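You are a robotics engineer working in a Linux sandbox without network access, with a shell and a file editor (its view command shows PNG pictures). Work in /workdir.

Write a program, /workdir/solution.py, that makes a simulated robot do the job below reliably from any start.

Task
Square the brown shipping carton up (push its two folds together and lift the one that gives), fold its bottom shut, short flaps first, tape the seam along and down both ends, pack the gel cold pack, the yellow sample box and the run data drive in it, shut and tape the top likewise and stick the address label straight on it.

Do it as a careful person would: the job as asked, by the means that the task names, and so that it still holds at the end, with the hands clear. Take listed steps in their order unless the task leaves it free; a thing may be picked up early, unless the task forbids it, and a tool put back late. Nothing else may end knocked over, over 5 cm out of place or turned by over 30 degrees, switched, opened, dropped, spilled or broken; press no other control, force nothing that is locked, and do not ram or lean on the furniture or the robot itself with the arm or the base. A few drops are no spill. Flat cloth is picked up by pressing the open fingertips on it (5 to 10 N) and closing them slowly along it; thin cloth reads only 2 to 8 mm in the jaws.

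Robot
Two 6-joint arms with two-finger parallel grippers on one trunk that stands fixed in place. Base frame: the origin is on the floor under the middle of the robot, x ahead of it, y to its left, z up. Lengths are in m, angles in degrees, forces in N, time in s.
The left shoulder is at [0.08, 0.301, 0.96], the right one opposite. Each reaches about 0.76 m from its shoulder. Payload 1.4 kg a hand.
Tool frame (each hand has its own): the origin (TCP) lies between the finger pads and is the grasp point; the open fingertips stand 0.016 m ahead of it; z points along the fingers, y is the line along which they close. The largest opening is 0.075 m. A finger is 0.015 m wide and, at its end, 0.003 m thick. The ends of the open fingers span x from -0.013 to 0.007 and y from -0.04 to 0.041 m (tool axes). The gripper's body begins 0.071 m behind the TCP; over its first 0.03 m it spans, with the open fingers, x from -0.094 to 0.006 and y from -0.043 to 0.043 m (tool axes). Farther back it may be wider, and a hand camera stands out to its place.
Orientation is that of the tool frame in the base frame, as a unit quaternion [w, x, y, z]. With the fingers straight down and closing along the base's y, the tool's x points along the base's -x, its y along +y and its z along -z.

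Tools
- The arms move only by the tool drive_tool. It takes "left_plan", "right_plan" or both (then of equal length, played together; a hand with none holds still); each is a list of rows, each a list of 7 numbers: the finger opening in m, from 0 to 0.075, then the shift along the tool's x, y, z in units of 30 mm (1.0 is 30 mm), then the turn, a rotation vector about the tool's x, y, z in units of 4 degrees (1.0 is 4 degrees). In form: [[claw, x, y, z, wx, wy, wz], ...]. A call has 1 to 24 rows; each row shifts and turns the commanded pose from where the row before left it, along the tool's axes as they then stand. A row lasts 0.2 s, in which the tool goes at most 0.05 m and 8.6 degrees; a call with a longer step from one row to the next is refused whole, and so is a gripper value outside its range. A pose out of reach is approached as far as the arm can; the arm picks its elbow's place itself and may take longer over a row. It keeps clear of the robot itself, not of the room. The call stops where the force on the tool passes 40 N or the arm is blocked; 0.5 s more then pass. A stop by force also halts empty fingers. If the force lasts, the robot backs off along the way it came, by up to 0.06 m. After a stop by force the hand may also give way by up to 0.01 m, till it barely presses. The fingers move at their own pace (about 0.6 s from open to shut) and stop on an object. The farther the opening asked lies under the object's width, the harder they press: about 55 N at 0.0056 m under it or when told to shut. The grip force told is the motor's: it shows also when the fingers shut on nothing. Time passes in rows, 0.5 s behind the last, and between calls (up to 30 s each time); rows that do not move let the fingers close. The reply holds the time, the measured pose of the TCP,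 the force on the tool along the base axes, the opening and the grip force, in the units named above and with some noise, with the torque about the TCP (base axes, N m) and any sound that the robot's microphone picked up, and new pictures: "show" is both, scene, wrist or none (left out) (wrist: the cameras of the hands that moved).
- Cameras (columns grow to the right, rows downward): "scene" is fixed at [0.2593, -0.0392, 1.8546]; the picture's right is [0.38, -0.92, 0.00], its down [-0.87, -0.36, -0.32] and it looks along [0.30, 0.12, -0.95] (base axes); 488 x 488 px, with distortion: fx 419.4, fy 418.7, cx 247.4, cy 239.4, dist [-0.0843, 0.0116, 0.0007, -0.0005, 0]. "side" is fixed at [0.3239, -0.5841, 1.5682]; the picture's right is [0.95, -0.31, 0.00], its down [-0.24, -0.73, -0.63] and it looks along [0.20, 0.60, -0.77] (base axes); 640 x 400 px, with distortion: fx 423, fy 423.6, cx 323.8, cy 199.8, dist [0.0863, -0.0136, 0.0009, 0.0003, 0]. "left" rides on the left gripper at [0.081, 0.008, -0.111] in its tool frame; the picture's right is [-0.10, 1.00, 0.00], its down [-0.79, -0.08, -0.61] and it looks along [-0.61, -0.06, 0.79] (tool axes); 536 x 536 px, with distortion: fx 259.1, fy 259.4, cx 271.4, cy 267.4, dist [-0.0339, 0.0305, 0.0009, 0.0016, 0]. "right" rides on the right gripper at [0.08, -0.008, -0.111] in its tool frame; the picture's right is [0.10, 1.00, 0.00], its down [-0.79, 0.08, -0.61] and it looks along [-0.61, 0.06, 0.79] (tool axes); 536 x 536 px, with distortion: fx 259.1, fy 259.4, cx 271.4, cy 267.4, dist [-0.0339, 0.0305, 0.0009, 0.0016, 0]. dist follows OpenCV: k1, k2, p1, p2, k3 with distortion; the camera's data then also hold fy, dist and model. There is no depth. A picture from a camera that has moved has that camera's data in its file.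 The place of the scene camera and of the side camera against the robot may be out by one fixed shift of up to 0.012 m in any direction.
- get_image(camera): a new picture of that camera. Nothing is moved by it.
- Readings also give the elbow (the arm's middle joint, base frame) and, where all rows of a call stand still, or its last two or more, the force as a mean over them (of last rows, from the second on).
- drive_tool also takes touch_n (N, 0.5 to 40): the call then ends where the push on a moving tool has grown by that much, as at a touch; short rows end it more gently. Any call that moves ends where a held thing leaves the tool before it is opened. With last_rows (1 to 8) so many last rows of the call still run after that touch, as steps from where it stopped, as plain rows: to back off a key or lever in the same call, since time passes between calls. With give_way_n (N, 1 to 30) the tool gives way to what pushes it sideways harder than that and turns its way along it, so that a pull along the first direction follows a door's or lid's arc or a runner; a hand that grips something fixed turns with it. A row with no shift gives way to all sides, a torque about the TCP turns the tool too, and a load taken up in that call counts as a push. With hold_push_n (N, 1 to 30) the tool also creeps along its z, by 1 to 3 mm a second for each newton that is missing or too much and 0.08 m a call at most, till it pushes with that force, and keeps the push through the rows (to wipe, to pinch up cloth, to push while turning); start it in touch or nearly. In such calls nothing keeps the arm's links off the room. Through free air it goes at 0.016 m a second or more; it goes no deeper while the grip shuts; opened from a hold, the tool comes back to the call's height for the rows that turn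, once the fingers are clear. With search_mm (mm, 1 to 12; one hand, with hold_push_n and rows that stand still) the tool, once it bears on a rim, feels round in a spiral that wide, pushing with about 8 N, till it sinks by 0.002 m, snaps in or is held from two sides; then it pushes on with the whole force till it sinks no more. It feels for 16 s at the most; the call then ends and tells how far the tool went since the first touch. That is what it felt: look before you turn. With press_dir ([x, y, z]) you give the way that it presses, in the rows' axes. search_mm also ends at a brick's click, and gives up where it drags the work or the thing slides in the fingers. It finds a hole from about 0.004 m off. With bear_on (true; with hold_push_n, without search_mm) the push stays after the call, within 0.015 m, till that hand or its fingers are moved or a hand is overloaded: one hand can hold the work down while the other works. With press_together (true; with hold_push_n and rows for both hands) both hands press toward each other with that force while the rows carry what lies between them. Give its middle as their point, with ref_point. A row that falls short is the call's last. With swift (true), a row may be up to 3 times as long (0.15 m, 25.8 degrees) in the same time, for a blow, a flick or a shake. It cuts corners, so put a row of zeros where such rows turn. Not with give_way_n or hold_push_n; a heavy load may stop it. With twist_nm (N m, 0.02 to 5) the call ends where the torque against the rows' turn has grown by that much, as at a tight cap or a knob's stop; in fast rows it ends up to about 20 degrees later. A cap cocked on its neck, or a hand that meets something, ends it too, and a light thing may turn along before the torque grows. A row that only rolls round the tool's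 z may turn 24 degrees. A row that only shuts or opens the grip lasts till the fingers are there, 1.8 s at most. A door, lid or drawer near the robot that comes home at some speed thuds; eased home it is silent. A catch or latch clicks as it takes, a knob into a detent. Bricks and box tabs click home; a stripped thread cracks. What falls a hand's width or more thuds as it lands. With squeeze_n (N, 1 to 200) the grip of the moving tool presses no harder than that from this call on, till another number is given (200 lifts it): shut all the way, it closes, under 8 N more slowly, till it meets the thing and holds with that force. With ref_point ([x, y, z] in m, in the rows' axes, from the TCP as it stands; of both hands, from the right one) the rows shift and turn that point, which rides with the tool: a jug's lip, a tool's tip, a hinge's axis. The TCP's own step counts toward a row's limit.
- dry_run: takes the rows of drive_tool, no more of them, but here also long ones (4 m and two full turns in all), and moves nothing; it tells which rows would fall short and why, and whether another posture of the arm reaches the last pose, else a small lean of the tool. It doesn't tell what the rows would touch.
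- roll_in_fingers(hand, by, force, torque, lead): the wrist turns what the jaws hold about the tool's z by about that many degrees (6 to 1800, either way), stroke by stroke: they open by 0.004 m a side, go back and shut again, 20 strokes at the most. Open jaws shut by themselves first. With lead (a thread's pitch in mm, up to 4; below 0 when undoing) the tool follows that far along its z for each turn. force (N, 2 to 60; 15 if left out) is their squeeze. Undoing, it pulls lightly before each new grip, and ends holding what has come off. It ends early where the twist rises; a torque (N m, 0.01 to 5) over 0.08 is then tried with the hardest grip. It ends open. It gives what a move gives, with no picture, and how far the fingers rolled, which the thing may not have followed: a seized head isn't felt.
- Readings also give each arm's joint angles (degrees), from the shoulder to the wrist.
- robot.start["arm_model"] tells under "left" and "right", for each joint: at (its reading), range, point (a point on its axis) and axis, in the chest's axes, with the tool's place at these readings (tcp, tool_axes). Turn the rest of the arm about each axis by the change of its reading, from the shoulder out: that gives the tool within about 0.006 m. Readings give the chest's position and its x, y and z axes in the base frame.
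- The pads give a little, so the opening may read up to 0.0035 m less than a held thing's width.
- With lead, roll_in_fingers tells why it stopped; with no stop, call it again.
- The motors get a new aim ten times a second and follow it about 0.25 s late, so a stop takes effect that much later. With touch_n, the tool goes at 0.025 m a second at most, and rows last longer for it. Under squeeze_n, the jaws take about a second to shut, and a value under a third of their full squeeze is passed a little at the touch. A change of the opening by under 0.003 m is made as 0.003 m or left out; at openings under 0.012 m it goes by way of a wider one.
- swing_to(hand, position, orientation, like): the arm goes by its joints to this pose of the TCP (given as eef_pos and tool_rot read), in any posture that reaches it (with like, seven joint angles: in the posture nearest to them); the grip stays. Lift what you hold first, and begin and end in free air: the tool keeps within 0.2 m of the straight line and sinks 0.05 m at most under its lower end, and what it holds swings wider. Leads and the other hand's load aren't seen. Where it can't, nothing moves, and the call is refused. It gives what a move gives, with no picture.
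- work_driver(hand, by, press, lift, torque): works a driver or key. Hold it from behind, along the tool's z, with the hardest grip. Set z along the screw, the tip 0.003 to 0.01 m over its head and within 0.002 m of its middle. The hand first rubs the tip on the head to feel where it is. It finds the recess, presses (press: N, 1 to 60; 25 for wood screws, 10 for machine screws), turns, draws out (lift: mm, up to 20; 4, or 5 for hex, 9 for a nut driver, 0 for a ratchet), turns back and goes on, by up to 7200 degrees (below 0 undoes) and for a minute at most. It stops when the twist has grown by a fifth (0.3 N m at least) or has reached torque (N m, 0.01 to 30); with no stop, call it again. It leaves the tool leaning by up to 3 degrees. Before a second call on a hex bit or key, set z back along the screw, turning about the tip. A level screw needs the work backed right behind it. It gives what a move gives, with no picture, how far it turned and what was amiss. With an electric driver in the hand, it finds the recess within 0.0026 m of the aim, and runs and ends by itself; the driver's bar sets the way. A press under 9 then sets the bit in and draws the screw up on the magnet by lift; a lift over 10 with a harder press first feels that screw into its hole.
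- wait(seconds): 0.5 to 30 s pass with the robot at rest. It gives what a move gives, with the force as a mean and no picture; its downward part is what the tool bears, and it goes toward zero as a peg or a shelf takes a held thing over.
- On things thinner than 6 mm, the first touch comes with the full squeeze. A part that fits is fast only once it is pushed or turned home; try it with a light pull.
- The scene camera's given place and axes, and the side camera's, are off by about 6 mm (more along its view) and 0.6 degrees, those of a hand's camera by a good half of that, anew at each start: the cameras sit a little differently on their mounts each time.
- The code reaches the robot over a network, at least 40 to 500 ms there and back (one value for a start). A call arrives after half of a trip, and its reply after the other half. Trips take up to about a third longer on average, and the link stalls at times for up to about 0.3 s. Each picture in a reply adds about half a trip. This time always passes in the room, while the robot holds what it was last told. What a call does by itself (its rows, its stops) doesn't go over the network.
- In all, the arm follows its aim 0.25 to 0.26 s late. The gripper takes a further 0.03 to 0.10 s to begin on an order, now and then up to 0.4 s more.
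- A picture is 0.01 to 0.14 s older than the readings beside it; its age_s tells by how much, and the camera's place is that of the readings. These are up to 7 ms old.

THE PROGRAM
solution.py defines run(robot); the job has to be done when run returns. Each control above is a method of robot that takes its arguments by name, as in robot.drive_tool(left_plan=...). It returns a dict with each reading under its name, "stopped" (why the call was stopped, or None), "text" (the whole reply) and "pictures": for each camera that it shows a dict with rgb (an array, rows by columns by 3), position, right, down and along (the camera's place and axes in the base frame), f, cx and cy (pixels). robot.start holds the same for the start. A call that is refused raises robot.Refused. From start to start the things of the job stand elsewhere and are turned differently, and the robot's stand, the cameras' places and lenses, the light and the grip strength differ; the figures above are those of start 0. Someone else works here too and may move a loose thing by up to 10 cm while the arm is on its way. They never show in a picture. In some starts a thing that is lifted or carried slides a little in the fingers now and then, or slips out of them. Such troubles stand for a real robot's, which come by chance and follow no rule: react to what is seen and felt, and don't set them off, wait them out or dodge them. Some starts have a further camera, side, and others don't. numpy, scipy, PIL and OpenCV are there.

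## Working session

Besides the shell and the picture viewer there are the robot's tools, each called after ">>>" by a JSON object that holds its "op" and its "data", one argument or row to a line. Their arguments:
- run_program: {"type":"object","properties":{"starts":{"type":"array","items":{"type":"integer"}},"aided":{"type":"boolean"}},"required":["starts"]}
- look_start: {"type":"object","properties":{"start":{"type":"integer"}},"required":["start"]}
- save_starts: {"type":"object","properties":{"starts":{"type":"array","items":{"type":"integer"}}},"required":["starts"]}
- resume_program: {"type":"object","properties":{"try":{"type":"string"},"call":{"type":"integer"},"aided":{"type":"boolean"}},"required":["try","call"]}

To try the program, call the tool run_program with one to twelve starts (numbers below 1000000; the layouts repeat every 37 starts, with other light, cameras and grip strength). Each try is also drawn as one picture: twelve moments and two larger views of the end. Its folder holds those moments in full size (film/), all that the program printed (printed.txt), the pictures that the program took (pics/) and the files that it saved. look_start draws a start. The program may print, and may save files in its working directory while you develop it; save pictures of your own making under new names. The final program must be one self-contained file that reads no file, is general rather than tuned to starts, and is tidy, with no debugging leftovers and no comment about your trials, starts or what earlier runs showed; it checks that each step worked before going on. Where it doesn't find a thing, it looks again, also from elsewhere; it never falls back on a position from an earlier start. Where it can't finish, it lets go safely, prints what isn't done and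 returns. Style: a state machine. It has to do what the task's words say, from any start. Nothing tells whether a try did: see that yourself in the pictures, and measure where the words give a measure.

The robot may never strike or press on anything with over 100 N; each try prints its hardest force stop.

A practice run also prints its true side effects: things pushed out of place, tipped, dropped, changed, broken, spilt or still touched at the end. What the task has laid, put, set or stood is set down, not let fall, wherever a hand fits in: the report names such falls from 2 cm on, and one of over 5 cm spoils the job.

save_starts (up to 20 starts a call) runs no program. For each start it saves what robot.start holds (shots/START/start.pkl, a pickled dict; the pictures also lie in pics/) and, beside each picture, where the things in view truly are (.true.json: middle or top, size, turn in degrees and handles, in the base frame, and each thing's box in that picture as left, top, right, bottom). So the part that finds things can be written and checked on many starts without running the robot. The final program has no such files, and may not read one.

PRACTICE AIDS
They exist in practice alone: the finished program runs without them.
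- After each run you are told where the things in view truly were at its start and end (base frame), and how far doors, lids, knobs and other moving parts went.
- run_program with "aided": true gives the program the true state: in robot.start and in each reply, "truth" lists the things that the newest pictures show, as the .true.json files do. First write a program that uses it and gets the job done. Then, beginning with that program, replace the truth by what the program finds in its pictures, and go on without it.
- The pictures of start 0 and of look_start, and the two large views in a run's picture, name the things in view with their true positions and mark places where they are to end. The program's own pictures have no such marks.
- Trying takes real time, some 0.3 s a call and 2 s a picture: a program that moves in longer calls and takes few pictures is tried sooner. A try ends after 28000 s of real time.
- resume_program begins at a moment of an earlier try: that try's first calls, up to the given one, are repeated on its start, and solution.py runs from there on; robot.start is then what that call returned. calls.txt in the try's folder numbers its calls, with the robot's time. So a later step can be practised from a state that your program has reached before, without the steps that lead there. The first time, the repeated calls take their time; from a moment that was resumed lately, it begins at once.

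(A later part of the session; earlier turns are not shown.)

```bash
cd /workdir; cat src/shaper.py
```

```text
def stations(headings):
    return grid(np.arange(0.33, 0.57, 0.01), np.arange(-0.14, 0.27, 0.01), headings)


def needs(value, what):
    log('rating', what, value) #D
    if value < -0.3:
        raise GiveUp("the arms can't reach to " + what)


class Mover:
    """Moves the carton between two fingertips."""

    def __init__(self, bench):
        self.bench, self.arms = bench, bench.arms

    def plan(self, grips, goal, lift=0.0, land=0.0, carton=None):
        """Rating of a move to a spot by way of a lift, and each hand's pose with its push at a share of the way."""
        carton = carton or self.bench.carton

        def touch(side, share, height):
            (point, normal), way = grips[side], share * (goal - carton.spot)
            F = moved(carton._replace(spot=carton.spot + way).frame, height * UP)
            blocks = [(F @ pose(point - END * normal), (0.3, 2 * END, 0.3))] if land else carton.blocks(F)
            return Touch(apply(F, point), F[:3, :3] @ normal, blocks, rz(way[2]))

        R, value = attitudes(self.arms, both(lambda side: [touch(side, 0, 0).off(0.025), touch(side, 0, 0), touch(side, 0.5, lift),
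                                                           touch(side, 1, land), touch(side, 1, land).off(0.025)]), cornered)
        return value, lambda side, share, height, push=0.0, gap=0.0: touch(side, share, height).off(gap).pressed(R[side], push, 0.6 * (height > 0))

    def convey(self, grips, goal, push, lift=0.0, land=0.0):
        """With a height to land at, the carton is given time to swing round the fingertips. It is let slip the last
        millimetres: pressed on the table, it would slide between them under the full squeeze and go askew."""
        arms, (value, hand) = self.arms, self.plan(grips, goal, lift, land)
        needs(value, "move the carton")
        arms.claw = both(lambda side: 0.0)
        self.bench.approach(both(lambda side: hand(side, 0, 0, gap=0.03)[0]))
        arms.settle(both(lambda side: hand(side, 0, 0, gap=0.014)[0]))
        arms.move(both(lambda side: [hand(side, 0, 0), hand(side, 0, 0, push)]), 0.008)
        self.bench.peek('squeezed') #D
        arms.move(both(lambda side: [hand(side, share, lift, push) for share in np.linspace(0, 1, 6)]), 0.009, 3)
        self.bench.peek('conveyed') #D
        if land:
            arms.hold(2.5)
        low = land + (0.012 if land else 0.3 * lift)
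        arms.move(both(lambda side: hand(side, 1, low, push)), 0.008)
        self.bench.peek('landed') #D
        arms.move(both(lambda side: hand(side, 1, low, gap=0.004)), 0.004)
        arms.move(both(lambda side: hand(side, 1, low, gap=0.03)), 0.008)

    def station(self, rating, headings, limits=None, skip=()):
        """The spot, free and not far off, at which the standing carton is rated best."""
        spots = stations(headings)
        free = self.bench.floor_room(spots, around(plate(0.185, 0.255, 0), 6), 0.035, skip) / 0.015
        spots, free = spots[free > min(0, free.max() - 0.5)], free[free > min(0, free.max() - 0.5)]
        costs = np.linalg.norm((spots - self.bench.carton.spot) / (1.5, 1.5, 400), axis=1)
        goal, value = best_spot(spots, free if limits is None else np.minimum(free, limits(spots)), costs, rating)
        log('station', goal, value) #D
        return goal, value

    def bring(self, rating, headings, limits=None, skip=()):
        """Move the standing carton to a station unless it is nearly as well placed already."""
        goal, best = self.station(rating, headings, limits, skip)
        for lead in (0.004, 0.008, 0.013, 0.013):
            carton = self.bench.carton
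            if rating(carton.spot) > min(best, 0.8) - 0.3 and apply(inv(self.bench.brink), carton.polygons())[..., 0].min() > -0.05:
                return
            if carton.is_loose():
                self.tip(goal)
            else:
                self.hop(goal, lead)
            self.bench.see_carton()

    def hop(self, goal, lead):
        """Take the standing carton by its short or its long walls as far toward a spot as the arms can follow.
        If it slides on the table, it trails the hands, which lead it by so much."""
        carton, lift = self.bench.carton, 0.015 if self.bench.carton.LEGS else 0.0
        hops = [(both(lambda side: on_wall(walls[side], 0.015)), carton.spot + share * (goal - carton.spot), share)
                for walls in (SHORT, LONG) for share in (1, 0.8, 0.6, 0.4, 0.2)]
        grips, goal, _ = max(hops, key=lambda hop: 3 * min(self.plan(*hop[:2], lift)[0], 0.5) + hop[2])
        lag = 0 if lift else lead / (np.linalg.norm((goal - carton.spot) * (1, 1, 0.0015)) + 0.001)
        self.convey(grips, goal + lag * (goal - carton.spot), 6.5, lift)
        self.bench.note_carton(carton._replace(spot=goal))

    def plan_tip(self, goal):
        """Rating and the left hand's poses for tipping the open tube on its far end by a long flap, to stand at a spot."""
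        carton = self.bench.carton
        lying = isinstance(carton, Tube)
        here, there = (spot(on_table(x) @ pose((ahead, 0, 0))) for x, ahead in ((carton.spot, 0.1355 if lying else -0.088), (goal, -0.088)))
        grips = np.array([pose((0, y, 0), aim(yaw, 90, 90)) for y in (0, -0.03, 0.03) for yaw in (-30, -20, -38, -10)])

        def hand(share, tilt, lift=0.0, bend=0.0, dip=0.0, gap=0.0):
            edge = on_table(here + share * (there - here)) @ pose(lift * UP, ry(tilt))
            return edge @ pose((-0.186, 0.0008 * bend, 0.174), ry(-bend)) @ pose((-0.07 - gap, 0, 0), ry(dip)) @ grips

        tilt, dip, raised = (0, 12, 18) if lying else (90, -15, 70)
        stacks = [hand(0, tilt, dip=dip, gap=0.05), hand(0, tilt, dip=dip), hand(0, raised, 0.005), hand(0.5, raised / 2 + 25, 0.012),
                  hand(1, 50, 0.012), hand(1, 62), hand(1, 76, bend=6), hand(1, 90, bend=15), hand(1, 90, dip=-22, gap=0.04)]
        ratings = rate(self.bench.room, "left", stacks, 0.04, touch=(), skip=("carton",)) - np.arange(len(grips)) / 100
        return ratings.max(), [stack[ratings.argmax()] for stack in stacks]

    def tip(self, goal):
        """Till a flap is folded in, the walls would fold up under a squeeze; so the tube is moved by one flap."""
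        arms, (value, path) = self.arms, self.plan_tip(goal)
        needs(value, "stand the carton up")
        self.bench.stand_aside("right")
        arms.claw["left"] = 0.045
        self.bench.approach({"left": path[0]})
        arms.settle({"left": path[0]})
        arms.move({"left": path[1]}, 0.012)
        arms.grip("left", 0.0, squeeze_n=30)
        self.bench.peek('pinched %.4f' % arms.width('left')) #D
        if arms.width("left") > 0.0005:
            arms.move({"left": path[2:-1]}, 0.014, 4)
            self.bench.note_carton(Inverted(goal, (0,) * 4))
        self.bench.peek('tipped %.4f' % arms.width('left')) #D
        arms.grip("left", 0.07, squeeze_n=200)
        arms.move({"left": arms.at("left") @ pose((0, 0, -0.05))})


class Squarer:
    """Opens the flat carton into a square tube."""

    SQUEEZE = ((9, 0), (18, 0.003), (25, 0.006), (25, 0.014), (22, 0.024), (18, 0.04), (13, 0.06), (9, 0.09), (5, 0.12))
    DRAG = {"left": vec(-0.03, 0.05, 0.009), "right": vec(-0.03, -0.17, 0.011)}

    def __init__(self, bench):
        self.bench, self.arms = bench, bench.arms

    @staticmethod
    def finger(side, y, z, lean):
        return tip_at((0, y, z), rx(-SIGN[side] * lean) @ ry(172 - 100 * z))

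    @staticmethod
    def shift(angle):
        return np.interp(angle, (48, 110), (0, 0.16))

    def arc(self, side, angle):
        """The right hand turns its wall up while the left one, just off the table, pushes the carton along under it."""
        if side == "left":
            return self.finger(side, 0.123 - self.shift(angle), 0.013, max(10, angle - 62))
        return self.finger(side, -0.121 - 0.16 * cos(angle) - self.shift(angle), 0.16 * sin(angle), 0.4 * angle - 5)

    def opened(self, x):
        return Tube(spot(on_table(x) @ pose((0, -self.shift(122), 0))), (58,))

    def ratings(self, spots):
        """How well the hands get at both folds of the flat carton at each spot."""
        keys = {"left": [self.finger("left", 0.137, 0, 10), self.arc("left", 85), self.arc("left", 122)],
                "right": [self.finger("right", -0.307, 0, -5), self.arc("right", 80), self.arc("right", 122)]}
        values = [rate(self.bench.room, side, [frames(spots) @ T for T in keys[side]], 0.0, touch=(), skip=("table", "carton"))
                  for side in SIDES]
        free = self.bench.floor_room(spots, around(rectangle(-0.137, 0.137, -0.29, 0.12, 0), 8), 0.05)
        return np.min([*values, free / 0.015], 0)

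    def make_room(self):
        spots, here = stations(range(-24, 33, 4)), self.bench.carton.spot
        goal, best = best_spot(spots, self.ratings(spots), np.linalg.norm((spots - here) / (0.8, 0.8, 200), axis=1),
                               lambda x: self.plan_bend(self.opened(x))[0])
        log('flat to', here, goal, best) #D
        for share in (0.7, 0.45, 0.2):
            here = self.bench.carton.spot
            value = min(self.ratings(here[None])[0], self.plan_bend(self.opened(here))[0])
            if value > share * min(best, 0.8) or (np.abs(here - goal) < (0.008, 0.008, 3)).all():
                return
            self.drag(Tube(goal, (2,)))

    def drag(self, goal):
        """Slide the flat carton under two fingertips."""
        arms, carton = self.arms, self.bench.carton
        above = (0.03 + 0.172 * sin(carton.angles[0])) * UP
        touches = both(lambda side: [flat.touch(self.DRAG[side], UP) for flat in (goal._replace(spot=carton.spot), goal)])
        R, value = attitudes(arms, touches, end_on)
        needs(value, "move the flat carton")

        def stroke(side):
            start, end = (touch.pose(R[side]) for touch in touches[side])
            way = (end - start)[:3, 3] / (np.linalg.norm(end - start) + 0.003)
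            end = moved(end, 0.003 * way)
            return [start, (start, -8 * UP), (start, 4 * way - 8 * UP), (end, 4 * way - 8 * UP), end, moved(end, above)]

        arms.claw = both(lambda side: 0.0)
        self.bench.approach(both(lambda side: moved(stroke(side)[0], above)))
        arms.move(both(stroke), 0.009)
        self.bench.note_carton(goal)
        self.bench.see_carton()

    def hand(self, side, T, inward=0.0, down=0.0):
        F = self.bench.carton.frame
        return F @ T, F[:3, :3] @ vec(0, -SIGN[side] * inward, -down)

    def open(self, vigour):
        """Push the two folds together and lift the right one; if it gives, turn its wall on past upright."""
        arms, flat = self.arms, self.bench.carton
        gape = max(0.0, 0.172 * sin(flat.angles[0]) - 0.013)

        def at_folds(z, force=0.0, gap=0.0, rise=0.0):
            y = -0.123 - math.sqrt(0.17 ** 2 - (z + 0.006) ** 2)
            down = (0, 0) if rise else (3 + 3 * (not gap), -0.5 if z else 2.5)
            return {"left": self.hand("left", self.finger("left", 0.123 + gap, rise, 10), 0.9 * force, down[0]),
                    "right": self.hand("right", self.finger("right", y - gap, z + rise, 200 * z - 5), force, down[1])}

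        arms.claw = both(lambda side: 0.0)
        self.bench.approach({side: T for side, (T, _) in at_folds(gape, 0, 0.008, 0.08).items()})
        arms.settle({side: T for side, (T, _) in at_folds(gape, 0, 0.008, 0.03).items()})
        arms.move(at_folds(gape, 0, 0.012), 0.006)
        for force, z in self.SQUEEZE:
            z += gape * (1 - z / 0.12)
            arms.move(at_folds(z, vigour * min(force, 1 / (z + 0.015))), 0.01, 2)
            self.bench.peek((force, z), False) #D
        if np.linalg.norm(arms.point("left") - arms.point("right")) < 0.4:
            self.turn_up()
        else:
            arms.move(both(lambda side: [at_folds(*stage)[side] for stage in ((0.05,), (0.005,), (0, 0, 0.012, 0.01), (0, 0, 0.012, 0.08))]), 0.01)
        return self.bench.see_carton(self.opened(flat.spot), flat, flat._replace(angles=(30,)))

    def turn_up(self):
        arms, flat = self.arms, self.bench.carton
        arms.move({"left": self.hand("left", self.arc("left", 0), 2)}, 0.004)
        for angle in (55, 70, 85, 100, 110, 122):
            arms.move(both(lambda side: self.hand(side, self.arc(side, angle), 2.5)), 0.01, 4)
            self.bench.peek(angle, angle in (70, 122)) #D
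            if np.linalg.norm(arms.spring("left")) > 18:
                break
        shift = self.shift(angle)
        back = [self.finger("right", -0.13 - 0.15 * cos(a) - shift, 0.15 * sin(a), 0.4 * angle - 5) for a in np.linspace(angle - 15, 50, 4)]
        arms.move({"right": [flat.frame @ T for T in (*back, self.finger("right", -0.27 - shift, 0.19, 30))]}, 0.012)
        arms.move({"left": [flat.frame @ moved(self.arc("left", angle), (0, 0.035, 0.015)), flat.frame @ self.finger("left", 0.19 - shift, 0.12, 30)]})
        self.bench.note_carton(self.opened(flat.spot))

    def plan_bend(self, tube):
        """The left hand pins the front wall by its flap; the right one pushes the right wall over."""
        def touch(side, angle):
            bent, normal = tube._replace(angles=(angle,)), vec(0, -sin(angle), -cos(angle))
            if side == "left":
                return bent.touch(vec(-0.121, np.interp(tube.spot[2], (5, 18), (0.01, -0.04)), 0.004), UP)
            point = vec(-0.012, -0.121 - 0.14 * cos(angle), 0.002 + 0.14 * sin(angle)) + 0.002 * normal
            return bent.touch(point, normal, rot(tube.frame[:3, 0], -0.4 * (angle - 90)))

        start = tube.angles[0]
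        R, value = attitudes(self.arms, both(lambda side: [touch(side, start).off(0.025), touch(side, start), touch(side, 135)]))
        return value, lambda side, angle, push=0.0, gap=0.0: touch(side, angle).off(gap).pressed(R[side], push)

    def bend(self):
        """Bend the walls' creases well past square, so that they spring back to it."""
        arms, start = self.arms, self.bench.carton.angles[0]
        value, hand = self.plan_bend(self.bench.carton)
        needs(value, "square the carton")
        arms.claw = both(lambda side: 0.0)
        self.bench.approach(both(lambda side: hand(side, start, gap=0.03)[0]))
        arms.settle({"left": hand("left", start, gap=0.015)[0]})
        pin, force = hand("left", start, 16)
        arms.move({"left": [pin, (pin, force), (pin, force - 2 * self.bench.carton.frame[:3, 1])]}, 0.01)
        self.bench.peek('pinned'); log(arms.force('left')) #D
        arms.move({"right": [hand("right", angle, 3) for angle in np.linspace(start, 145, 7)]}, 0.012)
        arms.hold(np.interp(start, (70, 85), (4, 1.5)))
        self.bench.peek('bent') #D
        arms.move({"right": [hand("right", angle, gap=0.015) for angle in (135, 120, 105, 90, 75)]}, 0.015)
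        arms.move({"left": [hand("left", start), hand("left", start, gap=0.03)]}, 0.012)
        self.bench.note_carton(self.bench.carton._replace(angles=(85,)))
        return self.bench.see_carton()


class Folder:
    """Folds two opposite flaps at once, so that the pushes on the carton cancel. Angles come as (left, right)."""

    def __init__(self, bench):
        self.bench, self.arms = bench, bench.arms

    @staticmethod
    def folded(box, walls, angles):
        bent = dict(zip(walls.values(), np.broadcast_to(angles, len(walls))))
        return box._replace(angles=[bent.get(k, angle) for k, angle in enumerate(box.angles)])

    def touch(self, box, walls, side, angle, locking=False):
        radius = np.interp(angle, (0, 25, 60, 90), (0.066, 0.066, 0.06, 0.05) if walls is SHORT else (0.068, 0.073, 0.072, 0.062))
        turn = rot((box.frame @ hinge(walls[side]))[:3, 1], -0.4 * min(angle, 135) - 0.6 * locking * min(angle, 25))
        return self.folded(box, walls, angle).touch(*on_flap(walls[side], angle, radius), turn)

    def plan(self, box, walls, locking=False):
        angles, manner = ((0, 62, 100, 150), to_the_last) if walls is SHORT else ((0, 45, 90), anyhow)
        if locking:
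            angles, manner = (0, 25, 66), cornered_at_first
        touches = both(lambda side: [self.touch(box, walls, side, angle, locking) for angle in angles])
        R, value = attitudes(self.arms, both(lambda side: [touches[side][0].off(0.025), *touches[side]]), manner)

        def hands(angles, gap=0.0):
            return {side: self.touch(box, walls, side, angle, locking).off(gap).pose(R[side]) for side, angle in zip(SIDES, angles)}

        return max(value, 3 * value if walls is SHORT else value), hands

    def lock(self, hands):
        """Bend the first two flaps in briskly: till they lie between the others, the tube buckles if the fingers slide."""
        box, angles = self.bench.carton, (8, 20, 32, 44)
        self.arms.move({side: [hands((0, 0))[side]] + [(hands((a, a))[side], -4 * self.touch(box, SHORT, side, a).normal) for a in angles]
                        for side in SIDES}, 0.03, 8)
        self.bench.peek('lock') #D
        return np.full(2, angles[-1] - 5.0)

    def bend(self, walls, hands, ends):
        """Bend flaps to their angles or till they resist, and let them spring back. Gives the angles reached."""
        arms, box = self.arms, self.bench.carton
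        starts = rests = np.take(box.angles, list(walls.values()))
        arms.settle(hands(starts, 0.012))
        if box.is_loose():
            starts = self.lock(hands)
        spans, reached, slid, slack = np.maximum(ends - starts, 1), starts, dict.fromkeys(walls, 0.0), 2
        for _ in range(6 + int(spans.max() / 7)):
            angles = starts + spans * min(1, np.min((reached + (11 if 10 < reached.min() < 50 else 14) - starts) / spans))
            flaps = {side: box.frame[:3, :3] @ hinge(walls[side])[:3, :3] @ ry(10 - angle) for side, angle in zip(walls, angles)}
            arms.push({side: moved(T, slid[side] * flaps[side][:, 2]) for side, T in hands(angles).items()},
                      {side: -R[:, 0] for side, R in flaps.items()}, 1, 16)
            misses = {side: v @ flaps[side] for side, v in arms.left_over(hands(angles)).items()}
            slid = {side: np.clip(slid[side] + 0.6 * v[2], -0.015, 0.025) for side, v in misses.items()}
            reached = angles + np.degrees([v[0] / 0.055 for v in misses.values()])
            self.bench.peek(reached.round(), False) #D
            slack += (angles > ends - 1).all()
            if (reached > ends - slack).all():
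                break
        arms.hold(1.5)
        self.bench.peek('folded') #D
        rests = np.maximum(rests, 0.72 * reached - 18)
        way = [hands(a, 0.005) for a in np.linspace(reached, rests, 4)] + [hands(rests, 0.035)]
        arms.move({side: [stage[side] for stage in way] for side in walls})
        self.bench.note_carton(self.folded(box, walls, rests))
        log('reached', reached) #D
        return reached

    def fold(self, walls, ends):
        box = self.bench.carton
        value, hands = self.plan(box, walls, box.is_loose())
        needs(value, "fold the flaps")
        self.arms.claw = both(lambda side: 0.0)
        self.bench.approach(hands(np.take(box.angles, list(walls.values())), 0.03))
        return self.bend(walls, hands, ends)
```

```bash
cd /workdir; cat src/rig.py src/room.py
```

```text
class GiveUp(Exception):
    """The job can't be carried on."""


    """A step has to be begun anew."""


def read_pose(reply, side):
    w, x, y, z = reply[side + "_tool_rot"]
    return pose(reply[side + "_eef_pos"], Rotation.from_quat([x, y, z, w]).as_matrix())


def other_side(side):
    return SIDES[side == "left"]


def both(make):
    return {side: make(side) for side in SIDES}


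def aside(side):
    return pose((0.2, 0.52 * SIGN[side], 1.02), aim(60 * SIGN[side], 10))


def paces(A, B, step, turn):
    """In how many steps of at most this length and turn one pose is reached from the other."""
    D = inv(A) @ B
    return max(1, math.ceil(max(np.linalg.norm(D[:3, 3]) / step, angle_of(D[:3, :3]) / turn) - 1e-6))


class Arms:
    """Moves both arms through poses in the base frame, allowing for their softness and friction."""

    def __init__(self, robot, room):
        self.robot, self.room, self.reply = robot, room, robot.start
        self.told, self.sent = both(self.joints), both(lambda side: read_pose(self.reply, side))
        self.claw = both(lambda side: 0.075)
        self.tip = both(lambda side: TIP)
        self.weight = both(lambda side: (0.0, TIP))
        self.lead = both(lambda side: np.zeros(6))
        self.trim = both(lambda side: np.zeros(6))
        self.unsure = set()
        self.heard = []

    def at(self, side):
        return fk(side, self.joints(side))

    def aimed(self, side):
        return fk(side, self.told[side])

    def force(self, side):
        return np.array(self.reply[side + "_wrist_force"], float)

    def width(self, side):
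        return self.reply[side + "_grip_width"]

    def joints(self, side):
        return np.delete(self.reply[side + "_joint angles"], 2)

    def balls(self, side):
        return self.room.balls(side, self.joints(side), self.width(side))

    def point(self, side, T=None):
        """Where the working point of a hand is: the fingers' ends or the tip of what it holds."""
        return apply(self.at(side) if T is None else T, self.tip[side])

    def carry(self, side, balls=(), weight=0.0, middle=TIP, tip=TIP):
        """Note what a hand holds, in its tool frame."""
        self.room.load[side] = np.reshape(balls, (-1, 4))
        self.weight[side], self.tip[side] = (weight, middle), tip

    def emptied(self, side):
        return self.weight[side][0] > 0 and self.width(side) < 0.012

    def call(self, name, **arguments):
        reply = getattr(self.robot, name)(**arguments)
        self.heard += [line for line in reply["text"].split("\n") if "heard" in line]
        if name != "get_image":
            self.reply = reply
        return reply

    def past_friction(self, side, q):
        """A command, led on by the dead band of each joint in the way that the joint turns."""
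        band = STICTION * (1 + 0.12 * self.weight[side][0])
        self.lead[side] = np.clip(self.lead[side] + 2 * (q - self.told[side]), -band, band)
        self.told[side] = q
        return fk(side, np.clip(q + self.lead[side], Q_LOW + vec(0, 0, 24, 0, 0, 0), Q_HIGH), AS_READ)

    def row(self, side, T):
        step, self.sent[side] = inv(self.sent[side]) @ T, T
        return [float(v) for v in (self.claw[side], *(step[:3, 3] / 0.03), *(np.degrees(rotvec(step[:3, :3])) / 4))]

    def note_halt(self, sides, marks):
        """A row that fell just short stays the command, with its push; otherwise the command is where the hands are."""
        shortfall = re.search(r"\(row (\d+):[^)]*?short by ([\d.]+) m", self.reply["text"])
        if shortfall and float(shortfall[2]) < 0.013 and not self.reply["stopped"]:
            self.told, self.sent = marks[int(shortfall[1]) - 1]
        else:
            for side in sides:
                self.told[side], self.sent[side] = self.joints(side), read_pose(self.reply, side)
        self.unsure.update(SIDES)

    def play(self, paths, **options):
        """One row for each set of joint angles. False if the arms were stopped or fell short."""
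        rows, marks = {side: [] for side in paths}, []
        for i in range(max(len(path) for path in paths.values())):
            legs = {side: (self.sent[side], self.past_friction(side, path[min(i, len(path) - 1)]))
                    for side, path in paths.items()}
            count = max(paces(a, b, 0.0495, 8.5) for a, b in legs.values())
            for k in range(count):
                for side, (a, b) in legs.items():
                    rows[side].append(self.row(side, blend(a, b, (k + 1) / count)))
                marks.append((dict(self.told), dict(self.sent)))
        for first in range(0, len(marks), 24):
            reply = self.call("drive_tool", **{side + "_plan": rows[side][first:first + 24] for side in rows}, **options)
            short = reply["stopped"] or "out of reach" in reply["text"]
            if short:
                self.note_halt(paths, marks[first:])
            if "left the tool" in reply["text"] and any(weight for weight, _ in self.weight.values()):
                self.hold(1.5)
            if any(map(self.emptied, SIDES)):
                raise Again("a thing has slipped out of the fingers")
            if short:
                return False
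        return True

    def braced(self, side, q, force=(0, 0, 0)):
        """What to tell the soft joints so that they stand at q with their load, the working point pushing with a force."""
        (weight, middle), T = self.weight[side], fk(side, q)
        loads = [(np.asarray(force, float), self.point(side, T)), (weight * UP, apply(T, middle))]
        wrench = sum(np.r_[f, np.cross(p - T[:3, 3], f)] for f, p in loads)
        return q + self.trim[side] + np.degrees(jacobian(side, q).T @ wrench / STIFFNESS)

    def command(self, side, T, force=(0, 0, 0)):
        return fk(side, self.braced(side, ik(side, T)[0], force))

    def move(self, targets, step=0.02, turn=6.0, **options):
        """Straight through a pose or a list of poses for each hand, keeping pace; a pose may come with a force."""
        stages = {side: [self.command(side, *(t if isinstance(t, tuple) else (t,))) for t in (T if isinstance(T, list) else [T])]
                  for side, T in targets.items()}
        paths = {side: [self.aimed(side)] for side in stages}
        for i in range(max(len(poses) for poses in stages.values())):
            legs = {side: (paths[side][-1], poses[min(i, len(poses) - 1)]) for side, poses in stages.items()}
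            count = max(paces(a, b, step, turn) for a, b in legs.values())
            for side, (a, b) in legs.items():
                paths[side] += [blend(a, b, (k + 1) / count) for k in range(count)]
        arrived = self.play({side: ik_rows(side, np.array(path[1:]))[0] for side, path in paths.items()}, **options)
        if not arrived and any(words in self.reply["text"] for words in ("passed its limit", "was blocked")):
            raise Again("a hand met something hard")
        return arrived

    def left_over(self, targets):
        return {side: self.point(side, T) - self.point(side) for side, T in targets.items()}

    def settle(self, targets, within=0.003, tries=2):
        """In free air, bring the hands to these poses as the readings have them."""
        self.move(targets)
        for _ in range(tries):
            astray = {side: targets[side] for side, v in self.left_over(targets).items() if np.linalg.norm(v) > within}
            if not astray:
                break
            for side, T in astray.items():
                self.trim[side] += 0.8 * np.clip(ik(side, T)[0] - self.joints(side), -3, 3)
            self.move(astray)

    def spring(self, side):
        """The force with which the working point bears on things, judged by how far the joints lag."""
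        q = self.joints(side)
        free = self.braced(side, q)
        give = np.array([self.braced(side, q, f) - free for f in np.eye(3)]) / STICTION
        return np.linalg.solve(give @ give.T + 0.005 * np.eye(3), give @ ((self.told[side] - free) / STICTION))

    def softness(self, side, way):
        """How far the working point yields along a way for each newton."""
        q = self.joints(side)
        return np.radians(self.braced(side, q, way) - self.braced(side, q)) ** 2 @ STIFFNESS

    def push(self, targets, ways, least, most, step=0.012):
        """Toward a pose for each hand, its push along a way kept between two forces. Gives the way left to go."""
        stages = {}
        for side, T in targets.items():
            way = unit(ways[side])
            push, soft = np.clip(self.spring(side) @ way, least, most), self.softness(side, way)
            ahead = self.left_over(targets)[side] @ way
            stages[side] = moved(T, way * (np.clip(ahead, (least - push) * soft, (most - push) * soft) - ahead)), push * way
        self.move(stages, step)
        return {side: v @ unit(ways[side]) for side, v in self.left_over(targets).items()}

    def follow(self, targets, most):
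        """To a pose for each hand, keeping up the force that it meets, to a limit. Gives the longest way left."""
        forces = {side: self.spring(side) for side in targets}
        self.move({side: (targets[side], f * min(1, most / (np.linalg.norm(f) + 1e-9))) for side, f in forces.items()}, 0.012)
        return max(np.linalg.norm(v) for v in self.left_over(targets).values())

    def relax(self, *sides):
        self.move({side: self.at(side) for side in sides}, 0.012)

    def hold(self, seconds):
        self.call("wait", seconds=max(0.5, seconds))

    def grip(self, side, opening, **options):
        self.claw[side] = opening
        return self.play({side: [self.told[side]]}, **options)

    def anchor(self, side):
        """After a stop the commanded pose is known only roughly: set it afresh, in free air."""
        q = np.clip(ik(side, self.sent[side], AS_READ)[0], Q_LOW + 1, Q_HIGH - 1)
        T = fk(side, q, AS_READ)
        x, y, z, w = Rotation.from_matrix(T[:3, :3]).as_quat()
        try:
            self.call("swing_to", hand=side, position=T[:3, 3].tolist(), orientation=[w, x, y, z],
                      like=np.insert(q, 2, 0).tolist())
        except self.robot.Refused:
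            return
        self.sent[side] = T
        self.unsure.discard(side)

    def route(self, side, goal, speed):
        start = np.clip(self.joints(side), Q_LOW, Q_HIGH)
        opening = max(self.claw[side], self.width(side))
        nodes = self.room.route(side, start, ik(side, goal)[0], opening, self.balls(other_side(side)))
        if nodes is None:
            return None
        Q = np.vstack([np.linspace(a, b, int(np.abs(b - a).max() / 0.5) + 2) for a, b in zip(nodes, nodes[1:])])
        T = arm_points(side, Q)[4]
        turns = np.degrees(np.linalg.norm(rotvec(T[1:, :3, :3] @ T[:-1, :3, :3].transpose(0, 2, 1)), axis=1))
        effort = np.maximum.reduce([np.linalg.norm(np.diff(T[:, :3, 3], axis=0), axis=1) / 0.042, turns / 7.2,
                                    np.abs(np.diff(Q, axis=0)).max(1) / 10])
        gone = np.r_[0, np.cumsum(effort * (1 + 0.1 * self.weight[side][0]) / speed + 1e-9)]
        strides = np.minimum(1, 0.3 * np.arange(math.ceil(gone[-1] + 1.2), 0, -1))
        marks = gone[-1] * np.cumsum(strides) / strides.sum()
        return np.column_stack([np.interp(marks, gone, Q[:, j]) for j in range(6)])

    def go(self, targets, speed=1.0):
        """Through free air to a pose for each hand, round whatever is in the way; an arm makes way for the other."""
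        stuck = self.travel(targets, speed)
        if stuck:
            log('!! making way for', stuck) #D
            other = other_side(stuck)
            if any(self.travel(some, speed) for some in ({other: aside(other)}, {stuck: targets[stuck]}, targets)):
                raise Again("there is no free way for the %s arm" % stuck)

    def travel(self, targets, speed):
        """Gives an arm for which there is no way, if any."""
        targets, stops = dict(targets), 0
        while targets:
            routes = {side: self.route(side, T, speed) for side, T in targets.items()}
            routes = {side: Q for side, Q in routes.items() if Q is not None}
            if not routes:
                return min(targets)
            if len(routes) == 2:
                count = max(len(Q) for Q in routes.values())
                left, right = (routes[side][np.minimum(np.arange(count), len(routes[side]) - 1)] for side in SIDES)
                moving = self.room.balls("right", right, self.claw["right"])
                if self.room.clearance("left", left, self.claw["left"], moving, skip=("",)).min() < 0.02 or stops:
                    del routes[SIDES[stops - 1]]
            for side in routes:
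                self.trim[side] = np.zeros(6)
            arrived = self.play({side: [self.braced(side, q) for q in Q] for side, Q in routes.items()})
            if not arrived and any(paces(self.at(side), targets[side], 0.02, 6) > 1 for side in routes):
                stops, speed = stops + 1, speed * 0.6
                if stops == 3:
                    raise Again("an arm was stopped on its way")
                continue
            for side in routes:
                del targets[side]
                if side in self.unsure:
                    self.anchor(side)
        return None


# The balls at the square end of the gripper's body, whose corners stand out of them.
HEEL = slice(10, 12)


def hand_balls(opening):
    """Balls (x, y, z, radius in the tool frame) that fill the gripper; the first four are the fingers' ends."""
    y = opening / 2
    pairs = [(-0.003, y + 0.002, 0.008, 0.008), (-0.010, y + 0.002, -0.015, 0.014), (-0.008, y, -0.048, 0.016),
             (-0.05, y, -0.054, 0.021), (-0.018, 0.019, -0.090, 0.027), (-0.070, 0.019, -0.090, 0.027)]
    balls = [(x, s * side, z, r) for x, side, z, r in pairs for s in (1, -1)]
    return np.array(balls + [(-0.044, 0, -0.125, 0.036), (0.081, 0, -0.111, 0.021), (0.03, 0, -0.122, 0.014)])


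def apart(some, others):
    """Least gap between two sets of balls, for each row of their centres."""
    a, a_radii, b, b_radii = map(np.float32, (*some, *others))
    squares = (a * a).sum(2)[:, :, None] + (b * b).sum(2)[:, None] - 2 * a @ b.transpose(0, 2, 1)
    return (np.sqrt(np.abs(squares)) - (a_radii[:, None] + b_radii)).min((1, 2))


def shy(balls):
    """The robot keeps its arms some way from each other, but for the fingers' ends."""
    centres, radii = balls
    return centres, radii + np.r_[[0] * 4, [0.009] * 11, [0] * (len(radii) - 26), [0.015] * 11]


class Room:
    """What stands around the arms, as named blocks, and how far the arms keep from it."""

    def __init__(self):
        self.blocks = {}
        self.put("stand", pose((0.03, 0, 0.82)), (0.28, 0.88, 0.085))
        self.put("pole", pose((-0.07, 0, 1.4)), (0.07, 0.07, 1.0))
        self.load = {side: np.zeros((0, 4)) for side in SIDES}
        self.fence_pole()

    def fence_pole(self):
        """The robot keeps its right wrist some way off the pole, and judges that by its own readings."""
        true, read = (arm_points("right", vec(95, 4, 130, -50, 135, 0), faults)[3][0] for faults in (FAULTS["right"], AS_READ))
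        self.put("pole's fence", pose(vec(-0.057, 0, 1.4) + true - read), (0.08, 0.08, 1.0))

    def put(self, name, T, size):
        self.blocks[name] = (np.float32(inv(T)[:3]), np.float32(size)[:, None] / 2)

    def drop(self, *prefixes):
        self.blocks = {name: b for name, b in self.blocks.items() if not name.startswith(prefixes)}

    def swap(self, prefix, blocks):
        self.drop(prefix)
        for i, (T, size) in enumerate(blocks):
            self.put("%s %d" % (prefix, i), T, size)

    def empty_handed(self):
        """A copy to plan in, with nothing held."""
        room = Room()
        room.blocks = dict(self.blocks)
        return room

    def balls(self, side, Q, opening):
        shoulder, elbow, pitch, wrist, T, motor = arm_points(side, Q)
        hand = np.vstack([hand_balls(opening), self.load[side]])
        links = [motor, wrist, pitch] + [elbow + (pitch - elbow) * t for t in (0, 0.25, 0.5, 0.75)]
        links += [shoulder + (elbow - shoulder) * t for t in (0.72, 0.48, 0.24, 0)]
        centres = hand[:, :3] @ T[:, :3, :3].transpose(0, 2, 1) + T[:, None, :3, 3]
        radii = np.r_[hand[:, 3], 0.034, 0.043, 0.043, 0.05, 0.042, 0.036, 0.036, 0.04, 0.04, 0.04, 0.052]
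        return np.concatenate([centres, np.stack(links, 1)], 1), radii

    def posed(self, side, T, opening=0.0):
        return self.balls(side, ik(side, T)[0], opening)

    def distance(self, points, skip=()):
        """Signed distance of points from the nearest block."""
        columns = np.ascontiguousarray(points.reshape(-1, 3).T, np.float32)
        least = np.ones(columns.shape[1], np.float32)
        for name, (back, half) in self.blocks.items():
            if not name.startswith(skip):
                d = np.abs(back[:, :3] @ columns + back[:, 3:]) - half
                least = np.minimum(least, np.sqrt((np.maximum(d, 0) ** 2).sum(0)) + np.minimum(d.max(0), 0))
        return least.reshape(points.shape[:-1])

    def clearance(self, side, Q, opening, other=None, skip=(), touch=()):
        """Least gap for each row of joint angles; only the fingers' ends may meet the blocks in touch."""
        centres, radii = self.balls(side, Q, opening)
        gap = self.distance(centres, skip) - radii
        gap[:, HEEL] = np.minimum(gap[:, HEEL], centres[:, HEEL, 2] - TABLE - 0.047)
        if touch:
            gap[:, :4] = self.distance(centres[:, :4], skip + touch) - radii[:4]
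        gap = np.minimum(gap[:, :-1].min(1), apart((centres[:, :-11], radii[:-11]), (centres[:, -3:], radii[-3:] + 0.02)))
        return gap if other is None else np.minimum(gap, apart(shy((centres, radii)), shy(other)))

    def route(self, side, start, goal, opening, other):
        """Joint angles to pass through from start to goal, clear of the room and of the other arm."""
        def gaps(Q):
            return np.array([self.clearance(side, Q, opening, other, skip) for skip in ((), ("carton",))])

        ends = [np.maximum(gaps(q[None]), -0.02) - 0.004 for q in (start, goal)]

        def cost(nodes):
            Q = np.vstack([np.linspace(a, b, int(np.abs(b - a).max() / 2.5) + 2) for a, b in zip(nodes, nodes[1:])])
            gone = np.r_[0, np.cumsum(np.linalg.norm(np.diff(arm_points(side, Q)[4][:, :3, 3], axis=0), axis=1))]
            outreach = arm_points(side, Q * vec(0, 1, 1, 1, 1, 1), AS_READ)[3][:, 0] - 0.06
            wanted = np.minimum(0.035, np.minimum(ends[0] + 0.2 * gone, ends[1] + 0.2 * (gone[-1] - gone)))
            short = max(0.0, (wanted - gaps(Q)).max(), min(0.06, outreach[0]) - outreach.min() - 0.005)
            turn = sum(np.abs(b - a).max() for a, b in zip(nodes, nodes[1:]))
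            return gone[-1] + turn / 300 + (1 + 100 * short if short else 0), short

        def raised(q, by):
            return np.clip(q - by * vec(0, 1, 0.35, -0.6, 0, 0), Q_LOW + 3, Q_HIGH - 3)

        best = [start, goal]
        least, short = cost(best)
        if not short:
            return best
        random = np.random.default_rng(0)
        for n in range(260):
            if n < 16:
                middle = [raised(start, (0, 12, 25, 45)[n % 4]), raised(goal, (0, 12, 25, 45)[n // 4])]
            else:
                around = best[1:-1] if n % 2 and len(best) > 2 else [raised(start, 25), raised(goal, 25)]
                spread = random.choice([6, 15, 30])
                middle = [np.clip(q + random.normal(0, spread, 6), Q_LOW + 3, Q_HIGH - 3) for q in around]
            value, lack = cost([start, *middle, goal])
            if value < least:
                best, least, short = [start, *middle, goal], value, lack
            if not short and n >= 15:
                break
        return best if short < 0.015 else None
```

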